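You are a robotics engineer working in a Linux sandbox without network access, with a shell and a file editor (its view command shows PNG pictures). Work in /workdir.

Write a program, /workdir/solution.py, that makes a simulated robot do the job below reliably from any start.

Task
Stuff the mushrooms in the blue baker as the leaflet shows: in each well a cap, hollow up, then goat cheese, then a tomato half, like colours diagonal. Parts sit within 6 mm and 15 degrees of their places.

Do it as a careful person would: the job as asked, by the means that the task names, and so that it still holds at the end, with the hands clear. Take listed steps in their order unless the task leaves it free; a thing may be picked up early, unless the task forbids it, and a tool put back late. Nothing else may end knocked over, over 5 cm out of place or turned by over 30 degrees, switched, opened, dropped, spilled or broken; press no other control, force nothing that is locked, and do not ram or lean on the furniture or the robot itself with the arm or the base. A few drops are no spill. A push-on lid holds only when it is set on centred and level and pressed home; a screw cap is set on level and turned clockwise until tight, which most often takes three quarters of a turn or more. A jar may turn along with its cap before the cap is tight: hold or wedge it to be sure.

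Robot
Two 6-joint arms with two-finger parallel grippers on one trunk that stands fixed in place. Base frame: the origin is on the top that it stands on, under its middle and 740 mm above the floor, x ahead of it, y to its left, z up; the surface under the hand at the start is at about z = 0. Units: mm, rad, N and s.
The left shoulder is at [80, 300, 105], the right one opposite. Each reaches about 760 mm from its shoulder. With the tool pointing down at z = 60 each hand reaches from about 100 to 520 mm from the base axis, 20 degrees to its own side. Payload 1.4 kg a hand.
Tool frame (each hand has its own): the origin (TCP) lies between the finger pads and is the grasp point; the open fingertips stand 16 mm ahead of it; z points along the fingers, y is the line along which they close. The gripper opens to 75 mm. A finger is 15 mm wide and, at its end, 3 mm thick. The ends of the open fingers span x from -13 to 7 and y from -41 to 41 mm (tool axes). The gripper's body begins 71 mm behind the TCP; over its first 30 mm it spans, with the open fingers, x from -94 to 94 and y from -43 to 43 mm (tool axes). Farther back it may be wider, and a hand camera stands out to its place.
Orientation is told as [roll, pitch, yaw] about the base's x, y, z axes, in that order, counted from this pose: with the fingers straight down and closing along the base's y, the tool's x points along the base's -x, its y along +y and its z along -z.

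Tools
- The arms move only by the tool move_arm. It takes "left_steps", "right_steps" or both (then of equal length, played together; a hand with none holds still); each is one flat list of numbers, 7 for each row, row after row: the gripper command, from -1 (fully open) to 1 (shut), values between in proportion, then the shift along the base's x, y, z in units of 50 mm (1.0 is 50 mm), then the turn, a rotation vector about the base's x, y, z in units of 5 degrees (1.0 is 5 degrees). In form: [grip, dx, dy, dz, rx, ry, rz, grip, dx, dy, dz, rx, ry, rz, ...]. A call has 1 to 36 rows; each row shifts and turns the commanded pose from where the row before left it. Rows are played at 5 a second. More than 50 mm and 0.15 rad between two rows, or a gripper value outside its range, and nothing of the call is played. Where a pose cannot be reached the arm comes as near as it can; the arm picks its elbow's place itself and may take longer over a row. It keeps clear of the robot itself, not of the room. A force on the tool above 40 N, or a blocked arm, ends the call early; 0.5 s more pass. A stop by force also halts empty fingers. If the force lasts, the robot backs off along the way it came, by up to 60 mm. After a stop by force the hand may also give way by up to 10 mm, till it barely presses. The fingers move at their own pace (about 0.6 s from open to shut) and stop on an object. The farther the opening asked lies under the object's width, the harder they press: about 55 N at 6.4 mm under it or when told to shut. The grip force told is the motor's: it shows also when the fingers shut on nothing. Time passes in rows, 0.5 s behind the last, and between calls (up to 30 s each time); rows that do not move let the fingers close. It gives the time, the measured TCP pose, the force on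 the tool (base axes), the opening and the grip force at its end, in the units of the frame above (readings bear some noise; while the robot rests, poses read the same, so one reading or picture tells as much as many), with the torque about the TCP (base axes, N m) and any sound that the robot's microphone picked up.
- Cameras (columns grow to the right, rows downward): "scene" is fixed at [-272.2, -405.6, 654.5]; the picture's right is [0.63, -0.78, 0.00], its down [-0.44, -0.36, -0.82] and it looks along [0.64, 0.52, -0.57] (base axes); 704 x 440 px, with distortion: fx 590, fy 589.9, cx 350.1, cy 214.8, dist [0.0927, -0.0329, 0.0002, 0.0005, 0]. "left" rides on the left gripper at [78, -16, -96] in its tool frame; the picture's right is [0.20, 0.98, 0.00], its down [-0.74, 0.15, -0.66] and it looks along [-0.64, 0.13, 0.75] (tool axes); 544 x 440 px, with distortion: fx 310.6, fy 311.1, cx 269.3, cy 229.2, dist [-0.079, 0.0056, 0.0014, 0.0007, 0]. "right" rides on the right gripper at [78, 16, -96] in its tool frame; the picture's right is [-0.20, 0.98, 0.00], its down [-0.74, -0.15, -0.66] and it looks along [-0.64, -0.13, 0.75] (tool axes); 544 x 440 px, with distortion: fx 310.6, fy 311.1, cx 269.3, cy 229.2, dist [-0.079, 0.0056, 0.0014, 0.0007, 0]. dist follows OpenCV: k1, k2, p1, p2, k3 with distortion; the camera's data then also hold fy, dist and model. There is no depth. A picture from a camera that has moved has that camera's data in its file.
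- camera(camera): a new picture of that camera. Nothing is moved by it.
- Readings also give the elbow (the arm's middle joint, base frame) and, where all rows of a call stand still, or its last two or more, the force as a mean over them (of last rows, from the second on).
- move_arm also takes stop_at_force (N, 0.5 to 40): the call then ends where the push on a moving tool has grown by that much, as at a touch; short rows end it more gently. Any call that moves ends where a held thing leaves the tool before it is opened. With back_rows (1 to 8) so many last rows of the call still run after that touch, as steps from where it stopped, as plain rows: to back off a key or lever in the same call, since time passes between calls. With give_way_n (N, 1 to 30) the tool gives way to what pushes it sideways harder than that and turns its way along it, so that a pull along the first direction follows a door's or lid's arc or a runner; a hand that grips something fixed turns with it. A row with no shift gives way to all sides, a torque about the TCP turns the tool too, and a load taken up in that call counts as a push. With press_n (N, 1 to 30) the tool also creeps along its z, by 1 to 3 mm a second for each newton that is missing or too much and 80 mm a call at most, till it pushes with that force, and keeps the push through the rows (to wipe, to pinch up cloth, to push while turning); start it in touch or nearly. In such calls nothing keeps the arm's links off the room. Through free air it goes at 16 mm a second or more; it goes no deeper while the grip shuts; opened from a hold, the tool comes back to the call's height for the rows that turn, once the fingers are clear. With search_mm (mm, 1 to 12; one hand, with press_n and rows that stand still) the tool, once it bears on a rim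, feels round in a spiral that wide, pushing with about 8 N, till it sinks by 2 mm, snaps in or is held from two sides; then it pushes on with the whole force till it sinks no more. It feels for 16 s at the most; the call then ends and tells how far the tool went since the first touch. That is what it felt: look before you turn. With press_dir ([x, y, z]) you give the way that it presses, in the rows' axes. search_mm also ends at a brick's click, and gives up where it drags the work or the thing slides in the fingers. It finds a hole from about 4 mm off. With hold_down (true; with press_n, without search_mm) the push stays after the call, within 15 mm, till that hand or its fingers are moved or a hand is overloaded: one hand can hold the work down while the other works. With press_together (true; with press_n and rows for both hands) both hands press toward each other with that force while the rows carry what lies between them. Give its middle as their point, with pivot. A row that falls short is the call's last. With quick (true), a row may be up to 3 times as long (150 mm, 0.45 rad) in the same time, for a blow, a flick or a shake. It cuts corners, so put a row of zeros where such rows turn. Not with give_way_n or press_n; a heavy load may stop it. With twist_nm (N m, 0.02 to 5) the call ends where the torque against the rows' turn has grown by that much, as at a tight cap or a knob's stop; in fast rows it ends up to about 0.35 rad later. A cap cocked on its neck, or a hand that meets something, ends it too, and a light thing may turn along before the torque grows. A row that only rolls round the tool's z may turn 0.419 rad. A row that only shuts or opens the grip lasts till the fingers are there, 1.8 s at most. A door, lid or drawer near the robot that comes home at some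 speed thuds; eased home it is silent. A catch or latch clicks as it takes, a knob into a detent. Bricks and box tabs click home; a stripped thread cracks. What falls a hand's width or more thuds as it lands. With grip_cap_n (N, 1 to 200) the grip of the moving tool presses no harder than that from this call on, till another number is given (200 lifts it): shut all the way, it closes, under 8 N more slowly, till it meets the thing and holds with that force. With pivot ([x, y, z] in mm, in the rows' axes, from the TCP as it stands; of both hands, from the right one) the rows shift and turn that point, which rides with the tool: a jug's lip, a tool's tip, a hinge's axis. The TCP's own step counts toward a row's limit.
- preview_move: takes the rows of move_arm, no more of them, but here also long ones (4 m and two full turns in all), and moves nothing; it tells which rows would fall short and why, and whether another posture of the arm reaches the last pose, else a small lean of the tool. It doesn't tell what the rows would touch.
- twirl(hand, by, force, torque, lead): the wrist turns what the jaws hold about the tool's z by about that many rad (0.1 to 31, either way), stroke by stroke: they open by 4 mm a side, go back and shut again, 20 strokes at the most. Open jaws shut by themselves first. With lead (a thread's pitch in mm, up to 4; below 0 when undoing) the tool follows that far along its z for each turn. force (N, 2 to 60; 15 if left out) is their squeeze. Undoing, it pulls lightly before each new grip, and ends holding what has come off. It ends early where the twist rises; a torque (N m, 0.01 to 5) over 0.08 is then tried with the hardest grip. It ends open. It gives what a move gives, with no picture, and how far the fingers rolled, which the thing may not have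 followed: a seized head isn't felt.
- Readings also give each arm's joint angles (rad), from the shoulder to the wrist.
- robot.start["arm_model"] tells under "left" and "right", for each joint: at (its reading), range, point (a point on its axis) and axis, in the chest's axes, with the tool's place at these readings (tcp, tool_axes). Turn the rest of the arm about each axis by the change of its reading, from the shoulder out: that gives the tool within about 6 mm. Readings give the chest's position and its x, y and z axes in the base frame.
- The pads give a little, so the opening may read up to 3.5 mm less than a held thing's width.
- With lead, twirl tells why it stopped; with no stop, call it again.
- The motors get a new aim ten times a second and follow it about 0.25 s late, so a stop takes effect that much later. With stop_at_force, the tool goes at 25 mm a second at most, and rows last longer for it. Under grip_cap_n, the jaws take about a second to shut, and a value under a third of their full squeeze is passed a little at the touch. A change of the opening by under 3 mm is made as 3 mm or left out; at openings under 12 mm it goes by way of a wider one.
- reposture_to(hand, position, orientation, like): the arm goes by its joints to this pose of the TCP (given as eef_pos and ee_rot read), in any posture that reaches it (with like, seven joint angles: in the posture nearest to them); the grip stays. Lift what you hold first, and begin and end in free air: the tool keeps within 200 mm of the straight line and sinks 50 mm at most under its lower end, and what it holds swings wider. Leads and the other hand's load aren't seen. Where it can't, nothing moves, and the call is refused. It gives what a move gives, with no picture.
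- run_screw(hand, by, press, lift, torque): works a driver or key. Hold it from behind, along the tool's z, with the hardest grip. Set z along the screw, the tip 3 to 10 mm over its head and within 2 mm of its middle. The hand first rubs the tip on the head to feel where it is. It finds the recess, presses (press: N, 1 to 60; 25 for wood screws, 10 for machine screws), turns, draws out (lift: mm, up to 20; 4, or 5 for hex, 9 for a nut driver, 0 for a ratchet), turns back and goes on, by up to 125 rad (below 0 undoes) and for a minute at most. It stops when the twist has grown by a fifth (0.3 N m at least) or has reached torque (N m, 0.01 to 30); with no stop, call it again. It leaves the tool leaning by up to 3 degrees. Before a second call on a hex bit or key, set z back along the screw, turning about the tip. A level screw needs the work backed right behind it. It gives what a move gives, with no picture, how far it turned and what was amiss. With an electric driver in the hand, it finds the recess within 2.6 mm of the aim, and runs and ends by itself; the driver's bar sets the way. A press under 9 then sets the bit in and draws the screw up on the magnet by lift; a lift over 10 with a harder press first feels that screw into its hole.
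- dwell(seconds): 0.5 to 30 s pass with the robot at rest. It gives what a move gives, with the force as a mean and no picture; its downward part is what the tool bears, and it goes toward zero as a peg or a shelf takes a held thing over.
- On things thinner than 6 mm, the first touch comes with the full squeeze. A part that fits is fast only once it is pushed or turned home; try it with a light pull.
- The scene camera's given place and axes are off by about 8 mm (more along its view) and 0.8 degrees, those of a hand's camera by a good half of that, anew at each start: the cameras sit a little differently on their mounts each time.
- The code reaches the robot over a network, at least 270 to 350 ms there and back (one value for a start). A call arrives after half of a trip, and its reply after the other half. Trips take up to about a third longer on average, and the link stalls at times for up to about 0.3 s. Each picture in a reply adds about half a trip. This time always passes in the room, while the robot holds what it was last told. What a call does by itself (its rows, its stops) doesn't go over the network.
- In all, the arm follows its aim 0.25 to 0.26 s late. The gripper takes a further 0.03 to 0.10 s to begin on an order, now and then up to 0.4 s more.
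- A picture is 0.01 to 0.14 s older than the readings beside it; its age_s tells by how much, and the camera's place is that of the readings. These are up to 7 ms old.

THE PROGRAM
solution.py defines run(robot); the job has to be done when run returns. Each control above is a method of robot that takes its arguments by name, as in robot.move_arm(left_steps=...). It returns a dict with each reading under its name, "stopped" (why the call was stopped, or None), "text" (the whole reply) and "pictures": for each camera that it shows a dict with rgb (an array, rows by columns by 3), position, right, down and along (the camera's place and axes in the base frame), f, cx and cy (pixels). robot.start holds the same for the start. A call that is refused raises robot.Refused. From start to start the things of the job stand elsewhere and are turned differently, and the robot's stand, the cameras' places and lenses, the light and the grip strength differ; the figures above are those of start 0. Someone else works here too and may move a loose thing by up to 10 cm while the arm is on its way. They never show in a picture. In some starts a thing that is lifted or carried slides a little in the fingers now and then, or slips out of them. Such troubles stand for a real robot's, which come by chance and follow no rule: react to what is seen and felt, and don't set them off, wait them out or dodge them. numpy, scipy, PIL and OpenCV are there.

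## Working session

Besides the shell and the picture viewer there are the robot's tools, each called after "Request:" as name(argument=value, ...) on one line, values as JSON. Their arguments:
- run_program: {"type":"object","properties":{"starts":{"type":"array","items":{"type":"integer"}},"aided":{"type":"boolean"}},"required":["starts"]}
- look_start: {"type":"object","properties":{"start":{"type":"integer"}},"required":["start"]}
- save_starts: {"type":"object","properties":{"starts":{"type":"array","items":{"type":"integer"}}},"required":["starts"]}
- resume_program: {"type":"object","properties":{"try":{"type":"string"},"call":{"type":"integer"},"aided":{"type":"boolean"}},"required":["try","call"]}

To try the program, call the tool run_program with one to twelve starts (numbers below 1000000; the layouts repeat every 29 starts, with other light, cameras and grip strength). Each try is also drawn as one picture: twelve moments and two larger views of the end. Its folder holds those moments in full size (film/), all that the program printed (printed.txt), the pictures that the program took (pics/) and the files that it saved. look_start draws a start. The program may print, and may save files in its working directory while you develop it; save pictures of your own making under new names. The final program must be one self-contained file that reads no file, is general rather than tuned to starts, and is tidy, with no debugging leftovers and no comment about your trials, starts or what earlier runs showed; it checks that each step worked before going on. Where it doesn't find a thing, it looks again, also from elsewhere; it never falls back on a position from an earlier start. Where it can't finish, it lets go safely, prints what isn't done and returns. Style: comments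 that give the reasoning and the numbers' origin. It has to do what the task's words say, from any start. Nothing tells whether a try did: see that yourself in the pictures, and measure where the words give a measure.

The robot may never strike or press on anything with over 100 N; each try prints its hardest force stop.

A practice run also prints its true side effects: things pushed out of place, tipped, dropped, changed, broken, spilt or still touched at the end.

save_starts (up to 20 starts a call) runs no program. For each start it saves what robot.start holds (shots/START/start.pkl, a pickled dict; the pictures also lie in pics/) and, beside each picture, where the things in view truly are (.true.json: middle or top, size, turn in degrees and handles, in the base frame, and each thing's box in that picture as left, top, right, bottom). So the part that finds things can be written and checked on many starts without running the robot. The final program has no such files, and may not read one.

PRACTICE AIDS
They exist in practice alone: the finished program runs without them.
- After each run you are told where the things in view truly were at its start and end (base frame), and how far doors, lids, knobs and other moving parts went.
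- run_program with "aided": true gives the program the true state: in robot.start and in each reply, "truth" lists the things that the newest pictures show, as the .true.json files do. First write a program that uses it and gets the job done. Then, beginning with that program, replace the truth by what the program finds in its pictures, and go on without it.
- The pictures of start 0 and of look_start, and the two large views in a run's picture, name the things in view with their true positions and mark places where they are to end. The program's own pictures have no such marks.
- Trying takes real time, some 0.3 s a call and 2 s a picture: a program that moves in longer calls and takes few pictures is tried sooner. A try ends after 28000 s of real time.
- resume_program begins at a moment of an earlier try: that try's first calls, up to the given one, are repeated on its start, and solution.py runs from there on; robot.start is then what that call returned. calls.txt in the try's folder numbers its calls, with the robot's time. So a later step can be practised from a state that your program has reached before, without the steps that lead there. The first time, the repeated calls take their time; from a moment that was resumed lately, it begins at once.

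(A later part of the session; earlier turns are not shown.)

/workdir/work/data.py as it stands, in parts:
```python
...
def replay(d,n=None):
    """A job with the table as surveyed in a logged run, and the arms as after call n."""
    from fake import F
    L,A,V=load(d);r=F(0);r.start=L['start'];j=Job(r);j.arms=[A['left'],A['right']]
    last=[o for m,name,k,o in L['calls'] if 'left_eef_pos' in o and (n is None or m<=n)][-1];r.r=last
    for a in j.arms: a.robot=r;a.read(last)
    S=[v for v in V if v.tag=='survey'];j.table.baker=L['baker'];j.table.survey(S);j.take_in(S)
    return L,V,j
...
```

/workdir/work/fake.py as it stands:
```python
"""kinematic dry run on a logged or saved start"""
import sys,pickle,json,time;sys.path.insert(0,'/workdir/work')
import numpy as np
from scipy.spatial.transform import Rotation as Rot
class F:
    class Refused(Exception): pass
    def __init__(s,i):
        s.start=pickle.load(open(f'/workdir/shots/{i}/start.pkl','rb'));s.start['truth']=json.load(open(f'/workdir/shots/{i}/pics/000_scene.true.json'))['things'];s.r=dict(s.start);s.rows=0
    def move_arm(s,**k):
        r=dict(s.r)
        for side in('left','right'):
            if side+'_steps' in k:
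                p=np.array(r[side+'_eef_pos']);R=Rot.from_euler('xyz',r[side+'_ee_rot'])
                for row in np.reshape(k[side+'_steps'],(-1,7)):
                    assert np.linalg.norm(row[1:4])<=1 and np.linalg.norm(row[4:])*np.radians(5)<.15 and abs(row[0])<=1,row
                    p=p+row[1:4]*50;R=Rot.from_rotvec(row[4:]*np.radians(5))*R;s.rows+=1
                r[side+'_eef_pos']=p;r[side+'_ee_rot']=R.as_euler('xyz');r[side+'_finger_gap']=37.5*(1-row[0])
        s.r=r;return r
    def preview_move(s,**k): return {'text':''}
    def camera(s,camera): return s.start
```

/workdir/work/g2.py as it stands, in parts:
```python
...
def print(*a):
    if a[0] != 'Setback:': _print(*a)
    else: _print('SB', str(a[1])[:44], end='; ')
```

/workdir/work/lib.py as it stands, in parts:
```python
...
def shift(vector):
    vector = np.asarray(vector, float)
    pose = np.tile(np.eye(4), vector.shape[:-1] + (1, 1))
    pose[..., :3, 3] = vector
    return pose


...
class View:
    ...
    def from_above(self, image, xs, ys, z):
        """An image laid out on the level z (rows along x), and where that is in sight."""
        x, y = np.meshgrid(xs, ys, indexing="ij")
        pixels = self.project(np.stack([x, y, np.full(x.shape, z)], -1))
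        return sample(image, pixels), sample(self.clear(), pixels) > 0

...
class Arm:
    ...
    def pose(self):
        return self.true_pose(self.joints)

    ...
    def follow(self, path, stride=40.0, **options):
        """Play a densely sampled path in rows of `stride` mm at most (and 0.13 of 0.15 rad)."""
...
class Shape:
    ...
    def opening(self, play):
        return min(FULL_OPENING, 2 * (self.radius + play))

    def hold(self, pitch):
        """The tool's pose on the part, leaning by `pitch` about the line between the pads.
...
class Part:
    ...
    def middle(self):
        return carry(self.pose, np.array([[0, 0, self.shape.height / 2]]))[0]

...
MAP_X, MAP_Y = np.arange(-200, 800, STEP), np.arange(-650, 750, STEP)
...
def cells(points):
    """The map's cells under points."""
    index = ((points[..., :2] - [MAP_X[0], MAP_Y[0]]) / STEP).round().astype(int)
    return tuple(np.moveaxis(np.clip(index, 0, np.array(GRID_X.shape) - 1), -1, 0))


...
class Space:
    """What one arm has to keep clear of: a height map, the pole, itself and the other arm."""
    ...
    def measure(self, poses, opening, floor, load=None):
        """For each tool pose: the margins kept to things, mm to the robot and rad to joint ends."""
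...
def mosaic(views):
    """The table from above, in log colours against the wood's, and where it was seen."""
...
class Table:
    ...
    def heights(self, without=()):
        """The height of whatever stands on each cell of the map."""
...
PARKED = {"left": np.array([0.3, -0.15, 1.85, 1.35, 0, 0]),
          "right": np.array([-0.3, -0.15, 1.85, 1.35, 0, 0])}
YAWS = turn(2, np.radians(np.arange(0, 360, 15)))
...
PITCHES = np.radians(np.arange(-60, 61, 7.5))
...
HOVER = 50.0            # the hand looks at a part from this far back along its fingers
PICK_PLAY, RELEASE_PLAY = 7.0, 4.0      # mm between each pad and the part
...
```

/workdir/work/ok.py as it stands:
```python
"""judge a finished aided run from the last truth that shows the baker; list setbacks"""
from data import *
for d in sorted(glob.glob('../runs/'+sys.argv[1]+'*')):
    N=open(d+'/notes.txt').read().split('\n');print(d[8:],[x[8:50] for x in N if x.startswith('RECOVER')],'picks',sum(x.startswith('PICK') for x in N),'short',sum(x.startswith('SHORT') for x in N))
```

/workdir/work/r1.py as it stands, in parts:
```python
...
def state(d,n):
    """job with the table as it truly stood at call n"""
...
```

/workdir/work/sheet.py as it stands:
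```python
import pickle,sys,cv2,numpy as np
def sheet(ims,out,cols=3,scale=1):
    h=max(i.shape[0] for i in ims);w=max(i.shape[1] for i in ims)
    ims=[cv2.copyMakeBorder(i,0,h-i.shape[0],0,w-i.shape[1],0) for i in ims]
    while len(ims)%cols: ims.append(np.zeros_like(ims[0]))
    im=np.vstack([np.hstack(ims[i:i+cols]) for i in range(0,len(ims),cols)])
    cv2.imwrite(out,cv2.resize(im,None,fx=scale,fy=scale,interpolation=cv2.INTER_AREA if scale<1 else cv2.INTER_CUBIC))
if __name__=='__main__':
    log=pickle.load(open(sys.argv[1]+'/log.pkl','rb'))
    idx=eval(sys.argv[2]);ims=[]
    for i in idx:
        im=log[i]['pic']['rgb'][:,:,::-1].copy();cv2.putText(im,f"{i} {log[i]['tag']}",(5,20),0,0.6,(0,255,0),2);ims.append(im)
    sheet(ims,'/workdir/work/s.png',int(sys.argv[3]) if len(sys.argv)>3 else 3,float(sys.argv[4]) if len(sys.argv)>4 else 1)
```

Request:
run_program(starts=[62,63,64,65,66,67,68,69,70,71], aided=true)

```text
start 62: the program ran to its end; ended at 618 s after 440 calls; force stops 0; side effects: none; picture: runs/023_start62/film.png
truly, at the start (base frame, mm): blue mushroom baker middle [331.0, 112.0, 8.0], turned -94.0 degrees; mushroom cap middle [417.0, 398.0, 24.0], turned 67.0 degrees; goat cheese round middle [84.0, -41.0, 10.0], turned -24.0 degrees; red tomato half middle [119.0, 64.0, 11.0], turned -41.0 degrees; mushroom cap middle [438.0, 201.0, 15.0], turned -65.0 degrees; goat cheese round middle [181.0, -240.0, 10.0], turned 126.0 degrees; yellow tomato half middle [238.0, -95.0, 18.0], turned 106.0 degrees; mushroom cap middle [289.0, 395.0, 24.0], turned 109.0 degrees; goat cheese round middle [447.0, -231.0, 10.0], turned 167.0 degrees; yellow tomato half middle [465.0, -166.0, 14.0], turned -151.0 degrees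; mushroom cap middle [184.0, 326.0, 12.0], turned -172.0 degrees; goat cheese round middle [94.0, 121.0, 10.0], turned 140.0 degrees; red tomato half middle [139.0, -105.0, 11.0], turned -34.0 degrees; small maple board middle [345.0, 319.0, 6.0], turned -94.0 degrees; red probe lead middle [377.0, -309.0, 2.0]; yellow probe lead middle [377.0, -389.0, 2.0]
truly, at the end (base frame, mm): blue mushroom baker middle [331.0, 112.0, 8.0], turned -94.0 degrees; mushroom cap middle [369.0, 65.0, 18.0], turned -176.0 degrees; goat cheese round middle [286.0, 72.0, 31.0], turned 31.0 degrees; red tomato half middle [286.0, 72.0, 52.0], turned -15.0 degrees; mushroom cap middle [376.0, 151.0, 18.0], turned -85.0 degrees; goat cheese round middle [376.0, 148.0, 31.0], turned 167.0 degrees; yellow tomato half middle [370.0, 65.0, 52.0], turned 132.0 degrees; mushroom cap middle [293.0, 156.0, 18.0], turned -15.0 degrees; goat cheese round middle [369.0, 66.0, 31.0], turned -166.0 degrees; yellow tomato half middle [292.0, 157.0, 52.0], turned 117.0 degrees; mushroom cap middle [285.0, 72.0, 18.0], turned -176.0 degrees; goat cheese round middle [292.0, 156.0, 31.0], turned -119.0 degrees; red tomato half middle [376.0, 149.0, 52.0], turned 23.0 degrees; yellow plug middle [231.0, -370.0, 6.0], turned 90.0 degrees; red probe middle [247.0, -330.0, 6.0], turned 90.0 degrees; yellow probe middle [247.0, -410.0, 6.0], turned 90.0 degrees
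All four mushrooms are stuffed.
cpu 35 views 115

start 63: the program ran to its end; ended at 343 s after 200 calls; force stops 0; side effects: none; picture: runs/023_start63/film.png
truly, at the start (base frame, mm): blue mushroom baker middle [341.0, 69.0, 8.0], turned -94.0 degrees; mushroom cap middle [416.0, 456.0, 18.0], turned -106.0 degrees; goat cheese round middle [517.0, -208.0, 10.0], turned -33.0 degrees; red tomato half middle [139.0, 138.0, 11.0], turned 120.0 degrees; mushroom cap middle [273.0, 248.0, 24.0], turned 32.0 degrees; goat cheese round middle [395.0, -196.0, 14.0], turned -160.0 degrees; yellow tomato half middle [143.0, -205.0, 11.0], turned -62.0 degrees; mushroom cap middle [222.0, 364.0, 24.0], turned 35.0 degrees; goat cheese round middle [251.0, -236.0, 10.0], turned -63.0 degrees; yellow tomato half middle [106.0, -16.0, 11.0], turned -73.0 degrees; mushroom cap middle [174.0, 6.0, 12.0], turned 102.0 degrees; goat cheese round middle [247.0, -90.0, 17.0], turned -8.0 degrees; red tomato half middle [462.0, -91.0, 18.0], turned 30.0 degrees; red probe lead middle [377.0, -309.0, 2.0]; small maple board middle [332.0, 333.0, 6.0], turned -71.0 degrees; yellow probe lead middle [377.0, -389.0, 2.0]
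truly, at the end (base frame, mm): blue mushroom baker middle [341.0, 69.0, 8.0], turned -94.0 degrees; goat cheese round middle [517.0, -208.0, 10.0], turned -33.0 degrees; red tomato half middle [139.0, 138.0, 11.0], turned 120.0 degrees; mushroom cap middle [303.0, 113.0, 18.0], turned 43.0 degrees; goat cheese round middle [395.0, -196.0, 14.0], turned -160.0 degrees; yellow tomato half middle [143.0, -205.0, 11.0], turned -62.0 degrees; mushroom cap middle [385.0, 108.0, 18.0], turned 47.0 degrees; goat cheese round middle [251.0, -236.0, 10.0], turned -63.0 degrees; yellow tomato half middle [106.0, -16.0, 11.0], turned -73.0 degrees; mushroom cap middle [298.0, 28.0, 18.0], turned 128.0 degrees; goat cheese round middle [247.0, -90.0, 17.0], turned -8.0 degrees; red tomato half middle [462.0, -91.0, 18.0], turned 30.0 degrees; red probe middle [247.0, -330.0, 6.0], turned 90.0 degrees; yellow plug middle [231.0, -370.0, 6.0], turned 90.0 degrees; yellow probe middle [247.0, -410.0, 6.0], turned 90.0 degrees; small maple board middle [332.0, 333.0, 6.0], turned -71.0 degrees
SB no hand can get at the parts; SB no hand can get at the parts; SB no hand can get at the parts; SB no hand can get at the parts; SB no hand can get at the parts; SB no hand can get at the parts; SB no hand can get at the parts; SB no hand can get at the parts; SB no hand can get at the parts; SB no hand can get at the parts; SB no hand can get at the parts; SB no hand can get at the parts; SB no hand can get at the parts; SB no hand can get at the parts; Not done. Layers in the four wells: [1, 1, 0, 1]
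cpu 26 views 71

start 64: the program ran to its end; ended at 687 s after 457 calls; force stops 0; side effects: none; picture: runs/023_start64/film.png
truly, at the start (base frame, mm): blue mushroom baker middle [342.0, 183.0, 8.0], turned -90.0 degrees; mushroom cap middle [326.0, 537.0, 12.0], turned -123.0 degrees; goat cheese round middle [185.0, 54.0, 16.0], turned -148.0 degrees; red tomato half middle [322.0, 34.0, 18.0], turned -89.0 degrees; mushroom cap middle [432.0, 514.0, 12.0], turned 137.0 degrees; goat cheese round middle [464.0, 22.0, 17.0], turned -92.0 degrees; yellow tomato half middle [375.0, -123.0, 11.0], turned -161.0 degrees; mushroom cap middle [214.0, 425.0, 24.0], turned -72.0 degrees; goat cheese round middle [283.0, -55.0, 17.0], turned 110.0 degrees; yellow tomato half middle [104.0, -17.0, 11.0], turned -116.0 degrees; mushroom cap middle [171.0, 166.0, 12.0], turned 90.0 degrees; goat cheese round middle [427.0, -146.0, 10.0], turned 170.0 degrees; red tomato half middle [407.0, -11.0, 18.0], turned -34.0 degrees; yellow probe lead middle [377.0, -289.0, 2.0]; red-tied lamb shank middle [393.0, -387.0, 32.0], turned 0.0 degrees; red probe lead middle [377.0, -209.0, 2.0]
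truly, at the end (base frame, mm): blue mushroom baker middle [342.0, 183.0, 8.0], turned -90.0 degrees; mushroom cap middle [385.0, 139.0, 18.0], turned 177.0 degrees; goat cheese round middle [302.0, 141.0, 31.0], turned -121.0 degrees; red tomato half middle [301.0, 141.0, 52.0], turned -57.0 degrees; mushroom cap middle [301.0, 225.0, 18.0], turned 122.0 degrees; goat cheese round middle [384.0, 141.0, 31.0], turned -63.0 degrees; yellow tomato half middle [384.0, 140.0, 52.0], turned -153.0 degrees; mushroom cap middle [386.0, 223.0, 18.0], turned -162.0 degrees; goat cheese round middle [300.0, 226.0, 31.0], turned 172.0 degrees; yellow tomato half middle [301.0, 224.0, 52.0], turned -56.0 degrees; mushroom cap middle [300.0, 140.0, 18.0], turned 120.0 degrees; goat cheese round middle [386.0, 223.0, 31.0], turned -131.0 degrees; red tomato half middle [386.0, 223.0, 52.0], turned -4.0 degrees; yellow probe middle [247.0, -310.0, 6.0], turned 90.0 degrees; small maple board middle [314.0, 404.0, 6.0], turned -79.0 degrees; red-tied lamb shank middle [393.0, -387.0, 32.0], turned 0.0 degrees
All four mushrooms are stuffed.
cpu 37 views 118

start 65: the program ran to its end; ended at 648 s after 449 calls; force stops 0; side effects: none; picture: runs/023_start65/film.png
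truly, at the start (base frame, mm): blue mushroom baker middle [362.0, 197.0, 8.0], turned -90.0 degrees; mushroom cap middle [394.0, 486.0, 24.0], turned 102.0 degrees; goat cheese round middle [200.0, 113.0, 10.0], turned 21.0 degrees; red tomato half middle [132.0, -67.0, 11.0], turned 94.0 degrees; mushroom cap middle [362.0, 306.0, 24.0], turned 94.0 degrees; goat cheese round middle [393.0, 30.0, 17.0], turned 169.0 degrees; yellow tomato half middle [381.0, -49.0, 18.0], turned -172.0 degrees; goat cheese round middle [384.0, -143.0, 10.0], turned 23.0 degrees; yellow tomato half middle [234.0, -51.0, 18.0], turned -73.0 degrees; mushroom cap middle [271.0, 290.0, 17.0], turned 106.0 degrees; goat cheese round middle [312.0, -149.0, 10.0], turned 24.0 degrees; red tomato half middle [472.0, -20.0, 18.0], turned 83.0 degrees; yellow probe lead middle [377.0, -289.0, 2.0]; red-tied lamb shank middle [393.0, -387.0, 32.0], turned 0.0 degrees; red probe lead middle [377.0, -209.0, 2.0]; small maple board middle [362.0, 405.0, 6.0], turned -90.0 degrees
truly, at the end (base frame, mm): blue mushroom baker middle [362.0, 197.0, 8.0], turned -90.0 degrees; mushroom cap middle [403.0, 155.0, 18.0], turned 87.0 degrees; goat cheese round middle [319.0, 153.0, 31.0], turned 17.0 degrees; red tomato half middle [405.0, 238.0, 52.0], turned 153.0 degrees; mushroom cap middle [405.0, 238.0, 18.0], turned 93.0 degrees; goat cheese round middle [403.0, 154.0, 31.0], turned -162.0 degrees; yellow tomato half middle [403.0, 154.0, 52.0], turned -142.0 degrees; mushroom cap middle [318.0, 238.0, 18.0], turned 66.0 degrees; goat cheese round middle [319.0, 237.0, 31.0], turned 13.0 degrees; yellow tomato half middle [319.0, 237.0, 52.0], turned -29.0 degrees; mushroom cap middle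 [319.0, 154.0, 18.0], turned 78.0 degrees; goat cheese round middle [405.0, 238.0, 31.0], turned 69.0 degrees; red tomato half middle [316.0, 154.0, 52.0], turned 97.0 degrees; yellow probe middle [247.0, -310.0, 6.0], turned 90.0 degrees; red-tied lamb shank middle [393.0, -387.0, 32.0], turned 0.0 degrees; yellow plug middle [231.0, -270.0, 6.0], turned 90.0 degrees
SB the cheese wasn't seen where it lay; All four mushrooms are stuffed.
cpu 39 views 120

start 66: the program ran to its end; ended at 713 s after 486 calls; force stops 0; side effects: none; picture: runs/023_start66/film.png
truly, at the start (base frame, mm): blue mushroom baker middle [334.0, 214.0, 8.0], turned -90.0 degrees; mushroom cap middle [380.0, 576.0, 12.0], turned 4.0 degrees; goat cheese round middle [337.0, 82.0, 17.0], turned -170.0 degrees; red tomato half middle [161.0, 149.0, 11.0], turned 105.0 degrees; mushroom cap middle [182.0, 278.0, 12.0], turned -3.0 degrees; goat cheese round middle [254.0, 39.0, 17.0], turned -165.0 degrees; yellow tomato half middle [395.0, -84.0, 11.0], turned 76.0 degrees; mushroom cap middle [173.0, 423.0, 13.0], turned -88.0 degrees; goat cheese round middle [233.0, -31.0, 17.0], turned -70.0 degrees; yellow tomato half middle [165.0, 58.0, 11.0], turned -156.0 degrees; mushroom cap middle [437.0, 282.0, 17.0], turned -71.0 degrees; goat cheese round middle [427.0, 91.0, 17.0], turned 86.0 degrees; red tomato half middle [347.0, -33.0, 18.0], turned 65.0 degrees; red-tied lamb shank middle [393.0, -337.0, 32.0], turned 0.0 degrees; yellow probe lead middle [377.0, -239.0, 2.0]; yellow-tied lamb shank middle [393.0, -405.0, 32.0], turned 0.0 degrees
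truly, at the end (base frame, mm): blue mushroom baker middle [334.0, 214.0, 8.0], turned -90.0 degrees; mushroom cap middle [377.0, 173.0, 18.0], turned -10.0 degrees; goat cheese round middle [377.0, 173.0, 31.0], turned -154.0 degrees; red tomato half middle [292.0, 172.0, 52.0], turned 149.0 degrees; mushroom cap middle [292.0, 256.0, 18.0], turned 57.0 degrees; goat cheese round middle [292.0, 173.0, 31.0], turned -132.0 degrees; yellow tomato half middle [292.0, 256.0, 52.0], turned 107.0 degrees; mushroom cap middle [291.0, 171.0, 18.0], turned -135.0 degrees; goat cheese round middle [292.0, 257.0, 31.0], turned -25.0 degrees; yellow tomato half middle [376.0, 172.0, 52.0], turned -97.0 degrees; mushroom cap middle [375.0, 258.0, 18.0], turned -56.0 degrees; goat cheese round middle [376.0, 257.0, 31.0], turned 86.0 degrees; red tomato half middle [376.0, 256.0, 52.0], turned 95.0 degrees; oven thermometer middle [232.0, -440.0, 16.0], turned -90.0 degrees; red-tied lamb shank middle [393.0, -337.0, 32.0], turned 0.0 degrees; small maple board middle [310.0, 432.0, 6.0], turned -88.0 degrees
SB the cap wasn't seen where it lay; SB the cap wasn't seen where it lay; All four mushrooms are stuffed.
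cpu 38 views 124

start 67: the program ran to its end; ended at 658 s after 464 calls; force stops 0; side effects: none; picture: runs/023_start67/film.png
truly, at the start (base frame, mm): blue mushroom baker middle [338.0, 182.0, 8.0], turned -90.0 degrees; mushroom cap middle [367.0, 469.0, 24.0], turned -26.0 degrees; goat cheese round middle [194.0, 156.0, 10.0], turned 7.0 degrees; mushroom cap middle [456.0, 228.0, 17.0], turned -83.0 degrees; goat cheese round middle [226.0, -42.0, 17.0], turned -89.0 degrees; yellow tomato half middle [79.0, 72.0, 11.0], turned 126.0 degrees; mushroom cap middle [250.0, 519.0, 12.0], turned 82.0 degrees; goat cheese round middle [309.0, 44.0, 17.0], turned 143.0 degrees; yellow tomato half middle [190.0, 19.0, 15.0], turned 38.0 degrees; mushroom cap middle [182.0, 375.0, 12.0], turned -117.0 degrees; goat cheese round middle [408.0, 22.0, 17.0], turned -154.0 degrees; red tomato half middle [126.0, 193.0, 11.0], turned 47.0 degrees; yellow probe lead middle [377.0, -289.0, 2.0]; red-tied lamb shank middle [393.0, -387.0, 32.0], turned 0.0 degrees; red probe lead middle [377.0, -209.0, 2.0]; small maple board middle [325.0, 385.0, 6.0], turned -89.0 degrees
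truly, at the end (base frame, mm): blue mushroom baker middle [338.0, 182.0, 8.0], turned -90.0 degrees; mushroom cap middle [297.0, 225.0, 18.0], turned -85.0 degrees; goat cheese round middle [297.0, 225.0, 31.0], turned 8.0 degrees; red tomato half middle [382.0, 224.0, 52.0], turned 24.0 degrees; mushroom cap middle [380.0, 225.0, 18.0], turned -85.0 degrees; goat cheese round middle [380.0, 224.0, 31.0], turned -43.0 degrees; yellow tomato half middle [295.0, 224.0, 52.0], turned -129.0 degrees; mushroom cap middle [297.0, 140.0, 18.0], turned -23.0 degrees; goat cheese round middle [296.0, 139.0, 31.0], turned 159.0 degrees; yellow tomato half middle [377.0, 141.0, 52.0], turned 33.0 degrees; mushroom cap middle [380.0, 140.0, 18.0], turned 154.0 degrees; goat cheese round middle [381.0, 141.0, 31.0], turned -138.0 degrees; red tomato half middle [296.0, 139.0, 52.0], turned 108.0 degrees; yellow probe middle [247.0, -310.0, 6.0], turned 90.0 degrees; small maple board middle [325.0, 385.0, 6.0], turned -89.0 degrees; red-tied lamb shank middle [393.0, -387.0, 32.0], turned 0.0 degrees
All four mushrooms are stuffed.
cpu 35 views 118

start 68: the program ran to its end; ended at 722 s after 476 calls; force stops 0; side effects: none; picture: runs/023_start68/film.png
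truly, at the start (base frame, mm): blue mushroom baker middle [333.0, 74.0, 8.0], turned -85.0 degrees; mushroom cap middle [400.0, 378.0, 24.0], turned -93.0 degrees; goat cheese round middle [452.0, -58.0, 17.0], turned -100.0 degrees; red tomato half middle [121.0, -39.0, 11.0], turned -45.0 degrees; mushroom cap middle [197.0, 356.0, 12.0], turned 132.0 degrees; goat cheese round middle [381.0, -253.0, 10.0], turned 176.0 degrees; yellow tomato half middle [183.0, 111.0, 11.0], turned -12.0 degrees; mushroom cap middle [160.0, 183.0, 12.0], turned 153.0 degrees; goat cheese round middle [63.0, -101.0, 10.0], turned 9.0 degrees; yellow tomato half middle [543.0, -197.0, 11.0], turned 25.0 degrees; mushroom cap middle [341.0, 196.0, 18.0], turned -162.0 degrees; goat cheese round middle [218.0, -68.0, 17.0], turned -138.0 degrees; red tomato half middle [309.0, -97.0, 18.0], turned -155.0 degrees; red probe lead middle [377.0, -309.0, 2.0]; small maple board middle [340.0, 299.0, 6.0], turned -95.0 degrees; yellow probe lead middle [377.0, -389.0, 2.0]
truly, at the end (base frame, mm): blue mushroom baker middle [333.0, 74.0, 8.0], turned -85.0 degrees; mushroom cap middle [370.0, 120.0, 18.0], turned -134.0 degrees; goat cheese round middle [293.0, 29.0, 31.0], turned -80.0 degrees; red tomato half middle [371.0, 119.0, 52.0], turned 21.0 degrees; mushroom cap middle [378.0, 35.0, 18.0], turned -132.0 degrees; goat cheese round middle [372.0, 119.0, 31.0], turned 60.0 degrees; yellow tomato half middle [287.0, 113.0, 52.0], turned -8.0 degrees; mushroom cap middle [286.0, 112.0, 18.0], turned 143.0 degrees; goat cheese round middle [379.0, 35.0, 31.0], turned 59.0 degrees; yellow tomato half middle [378.0, 35.0, 52.0], turned 46.0 degrees; mushroom cap middle [296.0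, 28.0, 18.0], turned -154.0 degrees; goat cheese round middle [286.0, 112.0, 31.0], turned -118.0 degrees; red tomato half middle [293.0, 29.0, 52.0], turned 179.0 degrees; red probe middle [247.0, -330.0, 6.0], turned 90.0 degrees; yellow plug middle [231.0, -370.0, 6.0], turned 90.0 degrees; yellow probe middle [247.0, -410.0, 6.0], turned 90.0 degrees
SB the cap wasn't seen where it lay; SB the cap wasn't seen where it lay; All four mushrooms are stuffed.
cpu 38 views 120

start 69: the program ran to its end; ended at 816 s after 557 calls; force stops 0; side effects: none; picture: runs/023_start69/film.png
truly, at the start (base frame, mm): blue mushroom baker middle [338.0, 134.0, 8.0], turned -90.0 degrees; mushroom cap middle [198.0, 142.0, 12.0], turned 31.0 degrees; goat cheese round middle [358.0, -208.0, 10.0], turned -44.0 degrees; red tomato half middle [205.0, -131.0, 18.0], turned 136.0 degrees; mushroom cap middle [407.0, 327.0, 24.0], turned -49.0 degrees; goat cheese round middle [459.0, -59.0, 17.0], turned -15.0 degrees; yellow tomato half middle [144.0, 53.0, 11.0], turned -39.0 degrees; mushroom cap middle [457.0, 443.0, 15.0], turned 38.0 degrees; goat cheese round middle [182.0, -186.0, 10.0], turned 6.0 degrees; yellow tomato half middle [219.0, -7.0, 18.0], turned -172.0 degrees; mushroom cap middle [302.0, 19.0, 19.0], turned 23.0 degrees; goat cheese round middle [469.0, -116.0, 17.0], turned -120.0 degrees; red tomato half middle [68.0, 92.0, 11.0], turned 11.0 degrees; red probe lead middle [377.0, -259.0, 2.0]; yellow probe lead middle [377.0, -339.0, 2.0]; small maple board middle [313.0, 384.0, 6.0], turned -108.0 degrees
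truly, at the end (base frame, mm): blue mushroom baker middle [338.0, 134.0, 8.0], turned -90.0 degrees; mushroom cap middle [378.0, 176.0, 18.0], turned 76.0 degrees; goat cheese round middle [294.0, 176.0, 31.0], turned 29.0 degrees; red tomato half middle [295.0, 91.0, 52.0], turned 166.0 degrees; mushroom cap middle [295.0, 175.0, 18.0], turned -64.0 degrees; goat cheese round middle [296.0, 92.0, 31.0], turned 16.0 degrees; yellow tomato half middle [380.0, 93.0, 52.0], turned 5.0 degrees; mushroom cap middle [381.0, 92.0, 18.0], turned 26.0 degrees; goat cheese round middle [378.0, 175.0, 31.0], turned 81.0 degrees; yellow tomato half middle [295.0, 176.0, 52.0], turned -127.0 degrees; mushroom cap middle [296.0, 90.0, 18.0], turned 9.0 degrees; goat cheese round middle [380.0, 93.0, 31.0], turned -104.0 degrees; red tomato half middle [380.0, 175.0, 52.0], turned 116.0 degrees; yellow probe middle [247.0, -360.0, 6.0], turned 90.0 degrees; yellow plug middle [231.0, -320.0, 6.0], turned 90.0 degrees; small maple board middle [313.0, 384.0, 6.0], turned -108.0 degrees
SB stopped in row 4 (right hand): the held thin; All four mushrooms are stuffed.
cpu 40 views 129

start 70: the program ran to its end; ended at 676 s after 465 calls; force stops 0; side effects: none; picture: runs/023_start70/film.png
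truly, at the start (base frame, mm): blue mushroom baker middle [294.0, 181.0, 8.0], turned -83.0 degrees; mushroom cap middle [183.0, 450.0, 12.0], turned -19.0 degrees; goat cheese round middle [463.0, -140.0, 10.0], turned -61.0 degrees; red tomato half middle [221.0, 15.0, 18.0], turned 130.0 degrees; mushroom cap middle [171.0, 218.0, 16.0], turned -97.0 degrees; goat cheese round middle [306.0, -71.0, 17.0], turned 96.0 degrees; yellow tomato half middle [395.0, 15.0, 18.0], turned 155.0 degrees; mushroom cap middle [273.0, 354.0, 24.0], turned -32.0 degrees; goat cheese round middle [92.0, 40.0, 10.0], turned 132.0 degrees; yellow tomato half middle [399.0, -135.0, 11.0], turned -13.0 degrees; mushroom cap middle [177.0, 355.0, 12.0], turned -101.0 degrees; goat cheese round middle [98.0, -96.0, 10.0], turned -13.0 degrees; red tomato half middle [243.0, -117.0, 11.0], turned 163.0 degrees; yellow probe lead middle [327.0, -289.0, 2.0]; red-tied lamb shank middle [343.0, -387.0, 32.0], turned 0.0 degrees; small maple board middle [320.0, 397.0, 6.0], turned -93.0 degrees
truly, at the end (base frame, mm): blue mushroom baker middle [294.0, 181.0, 8.0], turned -83.0 degrees; mushroom cap middle [340.0, 144.0, 18.0], turned -26.0 degrees; goat cheese round middle [248.0, 217.0, 31.0], turned 35.0 degrees; red tomato half middle [257.0, 136.0, 52.0], turned 151.0 degrees; mushroom cap middle [246.0, 217.0, 18.0], turned -73.0 degrees; goat cheese round middle [341.0, 145.0, 31.0], turned 119.0 degrees; yellow tomato half middle [341.0, 145.0, 52.0], turned 179.0 degrees; mushroom cap middle [330.0, 227.0, 18.0], turned -70.0 degrees; goat cheese round middle [256.0, 135.0, 31.0], turned 168.0 degrees; yellow tomato half middle [245.0, 215.0, 52.0], turned 70.0 degrees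; mushroom cap middle [256.0, 135.0, 18.0], turned 57.0 degrees; goat cheese round middle [330.0, 227.0, 31.0], turned 38.0 degrees; red tomato half middle [331.0, 228.0, 52.0], turned -158.0 degrees; red-tied lamb shank middle [343.0, -387.0, 32.0], turned 0.0 degrees; yellow probe middle [197.0, -310.0, 6.0], turned 90.0 degrees; small maple board middle [320.0, 396.0, 6.0], turned -93.0 degrees
SB the cheese wasn't seen where it lay; SB the yellow sits askew; All four mushrooms are stuffed.
cpu 41 views 122

start 71: the program ran to its end; ended at 741 s after 502 calls; force stops 0; side effects: none; picture: runs/023_start71/film.png
truly, at the start (base frame, mm): blue mushroom baker middle [330.0, 230.0, 8.0], turned -90.0 degrees; mushroom cap middle [181.0, 420.0, 12.0], turned -129.0 degrees; goat cheese round middle [170.0, 30.0, 14.0], turned 118.0 degrees; red tomato half middle [252.0, -20.0, 18.0], turned 27.0 degrees; mushroom cap middle [163.0, 134.0, 12.0], turned -115.0 degrees; goat cheese round middle [381.0, 105.0, 17.0], turned 24.0 degrees; yellow tomato half middle [85.0, -11.0, 11.0], turned 12.0 degrees; mushroom cap middle [451.0, 186.0, 17.0], turned 145.0 degrees; goat cheese round middle [440.0, 91.0, 17.0], turned -102.0 degrees; yellow tomato half middle [424.0, -57.0, 11.0], turned -96.0 degrees; mushroom cap middle [184.0, 275.0, 12.0], turned 115.0 degrees; goat cheese round middle [308.0, -90.0, 10.0], turned 31.0 degrees; red tomato half middle [500.0, -43.0, 11.0], turned -87.0 degrees; red-tied lamb shank middle [393.0, -337.0, 32.0], turned 0.0 degrees; yellow probe lead middle [377.0, -239.0, 2.0]; yellow-tied lamb shank middle [393.0, -405.0, 32.0], turned 0.0 degrees
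truly, at the end (base frame, mm): blue mushroom baker middle [330.0, 230.0, 8.0], turned -90.0 degrees; mushroom cap middle [289.0, 188.0, 18.0], turned -8.0 degrees; goat cheese round middle [373.0, 186.0, 31.0], turned -180.0 degrees; red tomato half middle [288.0, 187.0, 52.0], turned 57.0 degrees; mushroom cap middle [372.0, 272.0, 18.0], turned -70.0 degrees; goat cheese round middle [289.0, 188.0, 31.0], turned 54.0 degrees; yellow tomato half middle [372.0, 185.0, 52.0], turned 102.0 degrees; mushroom cap middle [373.0, 186.0, 18.0], turned 131.0 degrees; goat cheese round middle [288.0, 273.0, 31.0], turned -41.0 degrees; yellow tomato half middle [288.0, 272.0, 52.0], turned -95.0 degrees; mushroom cap middle [289.0, 272.0, 18.0], turned 115.0 degrees; goat cheese round middle [371.0, 271.0, 31.0], turned 92.0 degrees; red tomato half middle [371.0, 272.0, 52.0], turned -27.0 degrees; oven thermometer middle [232.0, -440.0, 16.0], turned -90.0 degrees; red-tied lamb shank middle [393.0, -337.0, 32.0], turned 0.0 degrees; yellow-tied lamb shank middle [393.0, -405.0, 32.0], turned 0.0 degrees
SB the cheese sits askew; SB the cheese sits askew; SB the fingers don't get round the yellow; All four mushrooms are stuffed.
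cpu 42 views 128
```

```bash
cd /workdir/work; python3 ok.py 023; grep -n -E "LOOSE|PICK|RECOVER" ../runs/023_start63/notes.txt | cut -c1-400 | head -12; tail -12 ../runs/023_start63/notes.txt; cat r1.py; python3 data.py ../runs/023_start63 "[0,1,7,50,57,58]" 3 0.8
```

```text
023_start62 [] picks 12 short 0
023_start63 ['145 no hand can get at the parts', '149 no hand can get at the parts', '153 no hand can get at the parts', '157 no hand can get at the parts', '161 no hand can get at the parts', '165 no hand can get at the parts', '169 no hand can get at the parts', '173 no hand can get at the parts', '177 no hand can get at the parts', '181 no hand can get at the parts', '185 no hand can get at the parts', '189 no hand can get at the parts', '193 no hand can get at the parts', '197 no hand can get at the parts'] picks 3 short 0
023_start64 [] picks 13 short 0
023_start65 ["248 the cheese wasn't seen where it lay"] picks 13 short 0
023_start66 ["88 the cap wasn't seen where it lay", "173 the cap wasn't seen where it lay"] picks 14 short 0
023_start67 [] picks 12 short 0
023_start68 ["112 the cap wasn't seen where it lay", "145 the cap wasn't seen where it lay"] picks 14 short 1
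023_start69 ['335 stopped in row 4 (right hand): the hel'] picks 14 short 0
023_start70 ["277 the cheese wasn't seen where it lay", '458 the yellow sits askew'] picks 15 short 0
023_start71 ['217 the cheese sits askew', '247 the cheese sits askew', "391 the fingers don't get round the yellow"] picks 15 short 0
1:LOOSE [('cheese', [248.0, -235.0, 9.0]), ('cap', [171.0, 5.0, 8.0]), ('yellow', [101.0, -17.0, 10.0]), ('cheese', [395.0, -198.0, 9.0]), ('cap', [221.0, 364.0, 21.0]), ('cap', [271.0, 247.0, 21.0]), ('yellow', [140.0, -205.0, 9.0]), ('red', [136.0, 136.0, 9.0]), ('cheese', [245.0, -90.0, 16.0]), ('red', [461.0, -94.0, 16.0]), ('cap', [415.0, 457.0, 18.0]), ('cheese', [517.0, -210.0, 7.0])]
2:PICK 44 left cap [171.    4.6   7.8] lean 5
12:PICK 81 left cap [270.7 246.8  21.1] lean 3
22:PICK 109 left cap [220.6 366.2  22.4] lean 0
34:RECOVER 145 no hand can get at the parts
42:RECOVER 149 no hand can get at the parts
50:RECOVER 153 no hand can get at the parts
58:RECOVER 157 no hand can get at the parts
66:RECOVER 161 no hand can get at the parts
74:RECOVER 165 no hand can get at the parts
82:RECOVER 169 no hand can get at the parts
90:RECOVER 173 no hand can get at the parts
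  fit v68 cap [ 1.5 -2.2  0.3] lean 2 z 5.6 gap 75.1
ACCEPT 195 True well 1 [ 1.6 -2.1  6. ]
  fit v68 cap [ 1.  -0.7  0.3] lean 1 z 5.2 gap 75.1
ACCEPT 195 True well 3 [ 1.  -0.6  6. ]
  fit v69 cap [ 0.5  0.1 -0.8] lean 29 z -0.6 gap 75.1
RECOVER 197 no hand can get at the parts
  fit v70 cap [-0.7 -0.6  0.1] lean 2 z 4.3 gap 75.1
ACCEPT 199 True well 0 [-0.6 -0.6  6. ]
  fit v70 cap [ 1.4 -2.   0.3] lean 2 z 6.3 gap 75.1
ACCEPT 199 True well 1 [ 1.5 -2.   6. ]
  fit v70 cap [ 0.8 -0.7  0.4] lean 1 z 6.2 gap 75.1
ACCEPT 199 True well 3 [ 0.8 -0.6  6. ]from data import *
import lib
def state(d,n):
    """job with the table as it truly stood at call n"""
    L,V,j=replay('../runs/'+d,n);G=gauge(L);T=j.table
    known=[]
    for v in V:
        if v.n>n or not v.truth: continue
        now=truths(v,G)
        if not now: continue
        vis=lambda c:(lambda uv:20<uv[0]<520 and 20<uv[1]<230)(v.project(c[None])[0])
        known=[(k,c) for k,c in known if not vis(c) and not any(k==k2 and norm(c-c2)<8 for k2,c2,_ in now)]+[(k,c) for k,c,_ in now if not(v.load and norm(c-v.tool[:3,3])<30)]
    T.loose=[]
    for k,c in sorted(known,key=lambda e:e[1][2]):
        P=Part(k,shift(c-[0,0,SHAPES[k].height/2]));w=[w for w in range(4) if apart(P.pose,T.baker@shift(WELLS[w]))<7]
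        if w: T.stacks[w[0]].append(P.within(inv(T.baker)))
        else: T.loose.append(P)
    return L,V,j
if __name__=='__main__':
    L,V,j=state(sys.argv[1],int(sys.argv[2]));T=j.table
    print([len(s) for s in T.stacks],[(p.kind,p.middle.round().tolist()) for p in T.loose])
    for a in j.arms: a.follow(np.linspace(a.joints,PARKED[a.side],10))
    p=min(T.loose,key=lambda p:norm(p.middle[:2]-eval(sys.argv[3])))
    holds=np.array([p.shape.hold(x) for x in PITCHES])
    for a in j.arms:
        print(a.side,'grasp',j.grasps(a,p,0)[1].reshape(len(PITCHES),-1).min(1))
        for g,w in j.goals(p): print('   ',w,g.middle,j.put_downs(a,holds,g,w,YAWS[::2])[1].min(1))
```

View /workdir/work/s.png

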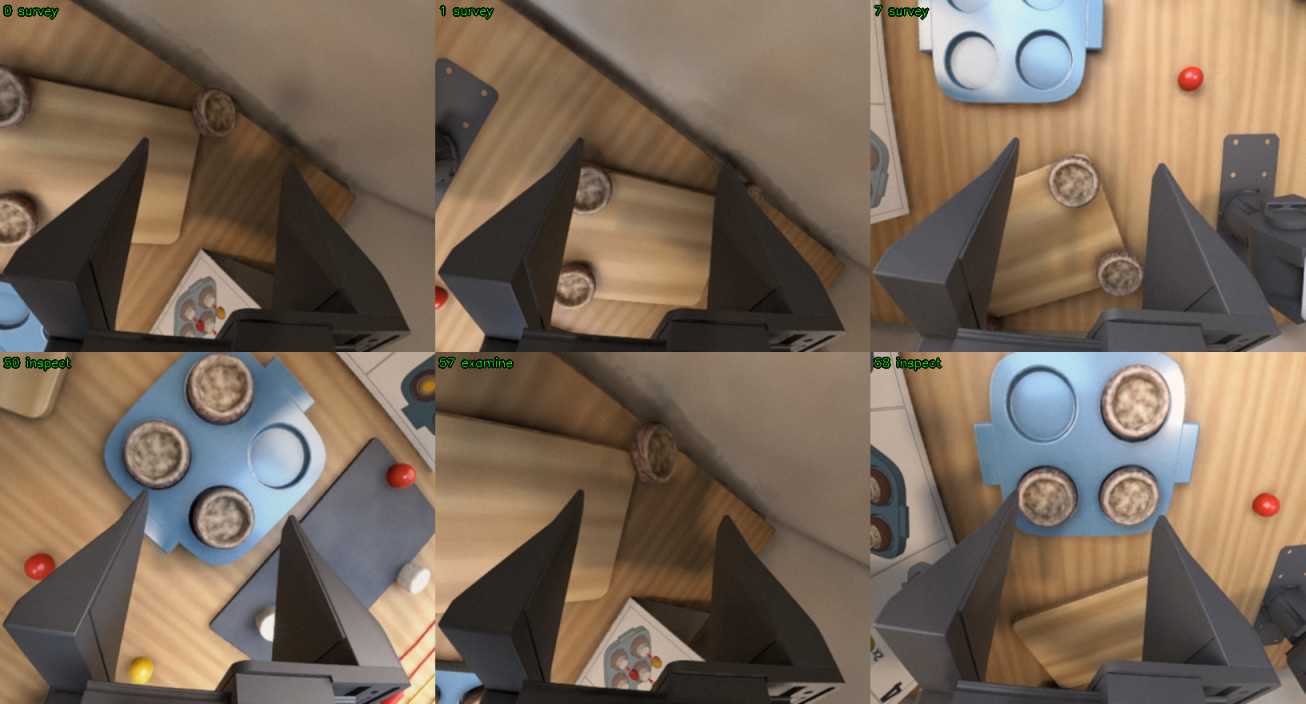

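```bash
cd /workdir/work; cat > r2.py <<'E'
from r1 import *
L,V,j=state('023_start63',143);T=j.table
fit=[f for e in L['views'] for f in e.get('fits',[]) if f[2] is not None and abs(f[2][1,3]-456)<20]
print(len(fit),[ (f[2][:3,3].round(1),f[2][:3,2].round(2)) for f in fit[:4]])
T.loose=[p for p in T.loose if abs(p.middle[1]-456)>20]+[Part('cap',fit[0][2])];p=T.loose[-1]
print([t for t in L['start']['truth'] if abs(t['centre'][1]-456)<20])
a=j.arms[0]
for b in j.arms: b.follow(np.linspace(b.joints,PARKED[b.side],10))
print('wall',MAP_Y[(T.furniture[cells(np.array([[300.,0]]))[0][0]]>500).argmax()], 'leaflet y', MAP_Y[T.furniture[cells(np.array([[600.,0]]))[0][0]]>0][[0,-1]])
for y in (300,340,380,420,460,500): print(y, MAP_X[(T.furniture[:,cells(np.array([[0.,y]]))[1][0]]>0).argmax()],end='; ')
tools=p.pose@YAWS@np.array([p.shape.hold(x) for x in PITCHES])[:,None]
sp=Space(a,j.arms[1],PARKED['right'],T.heights(without=[p.pose]))
poses=shift([0,0,1.5])@tools.reshape(-1,4,4)
for nm,ps in (('at',poses),('hover',poses@shift([0,0,-HOVER])),('up',shift([0,0,25])@poses)):
    kept,tr,sl=sp.measure(ps,p.shape.opening(PICK_PLAY),-10)
    print(nm);
    for pi,k,s in zip(PITCHES,kept.reshape(len(PITCHES),-1),sl.reshape(len(PITCHES),-1)): print('%4d'%np.degrees(pi),''.join('.' if b<=0.03 else str(c) for c,b in zip(k,s)))
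E
python3 r2.py
```

```text
14 [(array([410.7, 452. ,   6.2]), array([0.3, 0.4, 0.9])), (array([410.8, 450.9,   7.5]), array([0.3, 0.4, 0.9])), (array([410.3, 454. ,   6.9]), array([0.3, 0.4, 0.9])), (array([411.6, 452.3,   7.7]), array([0.3, 0.4, 0.9]))]
[{'name': 'mushroom cap', 'centre': [416.0, 456.0, 18.0], 'size': [59.0, 59.0, 24.0], 'yaw': -106.0, 'tilt': 29, 'foot_top_z': [-10.0, 45.0]}]
wall 497.5 leaflet y [-650.   747.5]
300 492.5; 340 702.5; 380 702.5; 420 702.5; 460 702.5; 500 -200.0; at
 -59 00000000..............00
 -52 0000000...............00
 -45 0000000...............00
 -37 0000000...............00
 -29 0000000...............00
 -22 0000000...............00
 -14 00000...................
  -7 ........................
   0 ........................
   7 ........................
  14 ..........0.......0.....
  22 ..........0.......0.....
  29 .........00.......0.....
  37 .........00.......00....
  45 .........00.......00....
  52 .........00.......00....
  59 .........00.......00....
hover
 -59 0000035...............00
 -52 0000003...............00
 -45 0000000...............00
 -37 000000.................0
 -29 000000.................0
 -22 00000...................
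 -14 ........................
  -7 ........................
   0 ........................
   7 ........................
  14 ........................
  22 ........................
  29 ..........0.............
  37 ..........0.......0.....
  45 ..........0......00.....
  52 ..........0......35.....
  59 ..........0......55.....
up
 -59 0000000...............00
 -52 0000000...............00
 -45 0000000...............00
 -37 0000000...............00
 -29 0000000...............00
 -22 000000.................0
 -14 ........................
  -7 ........................
   0 ........................
   7 ........................
  14 ........................
  22 ..........0.......0.....
  29 ..........0.......0.....
  37 ..........0.......0.....
  45 .........00.......0.....
  52 .........00.......00....
  59 .........00.......30....
```

```bash
cd /workdir/work; cat > r3.py <<'E'
from data import *
L,V,j=replay('../runs/023_start63');T=j.table
S=[v for v in V if v.tag=='survey']
colours,seen=mosaic(S);warm=colours[...,0]-colours[...,2]
sel=abs(MAP_X-380)<200
for k in np.where(abs(MAP_Y-485)<21)[0]: print(MAP_Y[k],warm[sel,k][seen[sel,k]].mean().round(2),end=' | ')
print(L['baker'][:3,3])
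v=V[57];xs=np.arange(250,560,.5);ys=np.arange(330,560,.5)
im,_=v.from_above(v.rgb,xs,ys,0);im=np.clip(im*1.8,0,255).astype(np.uint8)[::-1,::-1,::-1].copy()
for y in (450,475,500,525): cv2.line(im,(int((560-y)*2),0),(int((560-y)*2),30),(0,255,0));cv2.putText(im,str(y),(int((560-y)*2)-12,45),0,.4,(0,255,0))
cv2.imwrite('s.png',im)
E
python3 r3.py; cat plan.py | head -50; cat ../shots/5/pics/*scene*.json | head -c 600; ls ../shots/5/pics
```

```text
465.0 0.0 | 467.5 -0.0 | 470.0 -0.0 | 472.5 -0.0 | 475.0 -0.01 | 477.5 -0.06 | 480.0 -0.2 | 482.5 -0.28 | 485.0 -0.29 | 487.5 -0.29 | 490.0 -0.31 | 492.5 -0.33 | 495.0 -0.35 | 497.5 -0.37 | 500.0 -0.38 | 502.5 -0.38 | 505.0 -0.38 | [338.3  68.4   0. ]
from data import *
from fake import F
from multiprocessing import Pool
import lib
cv2.setNumThreads(1)
def things(i):
    import json
    T={}
    for f in glob.glob(f'/workdir/shots/{i}/pics/*.true.json'):
        for t in json.load(open(f))['things']:
            if 'centre' in t: T[t['name'],tuple(t['centre'])]=t
    return list(T.values())
def one(i):
    j=Job(F(i));T=j.table;th=things(i);b=[t for t in th if 'baker' in t['name']][0]
    T.baker=shift([*b['centre'][:2],0])@turn(2,np.radians(b['yaw']+90));foot=455 if i==12 else 505
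    T.furniture=np.float32((abs(GRID_Y-b['centre'][1])<240)*np.clip((GRID_X-foot+6)*1.73,0,265));T.bare[:]=True
    T.loose=[Part(kind_of(t),shift(np.array(t['centre'])-[0,0,SHAPES[kind_of(t)].height/2])) for t in th if kind_of(t)]
    for a in j.arms: a.follow(np.linspace(a.joints,PARKED[a.side],10))
    s=f'{i:2} n{len(T.loose)} ';t0=time.time()
    for p in T.loose:
        T.stacks=[[] for _ in range(4)]
        for l in range({'cap':0,'cheese':1}.get(p.kind,2)):
            for w in range(4): T.stacks[w].append(T.place_of(w))
        o=[]
        for a in j.arms:
            if np.isfinite(j.grasps(a,p,0)[1].min()):
                on=j.onward_cost(a,p);c=j.grasps(a,p,on)[1];k=c.argmin()//24;o.append((c.min(),a.side[0],np.degrees(PITCHES[k]).round(),on[k]))
        c=min(o,default=(np.inf,'-',0,0))
        if c[0]>16: s+=f"| {p.kind}{p.middle[:2].round().tolist()} {c[0]:.0f} {c[1]} p{c[2]:.0f} on{c[3]:.0f} "
    return s+f' {time.time()-t0:.0f}s'
if __name__=='__main__': print('\n'.join(Pool(2).map(one,eval(sys.argv[1]))))
{"position": [-12.1, -200.1, 1049.9], "right": [0.7074, -0.7068, 0.0], "down": [-0.6762, -0.6768, -0.2911], "along": [0.2057, 0.2059, -0.9567], "f": 427.9, "cx": 350.1, "cy": 214.8, "fy": 427.9, "dist": [0.0927, -0.0329, 0.0002, 0.0005, 0], "model": "radial", "age_s": 0.031}{"time_s": 0.0, "things": [{"name": "blue mushroom baker", "centre": [341.0, 69.0, 8.0], "size": [176.0, 212.0, 15.0], "yaw": -94.0, "tilt": 0, "foot_top_z": [0.0, 15.0], "box": [335, 129, 418, 208]}, {"name": "mushroom cap", "centre": [416.0, 456.0, 18.0], "size": [59.0, 59.0, 24.0], "yaw": -106.0, "tilt": 29, "foot_top_z"000_left.json
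000_left.png
000_left.true.json
000_right.json
000_right.png
000_right.true.json
000_scene.json
000_scene.png
000_scene.true.json
```

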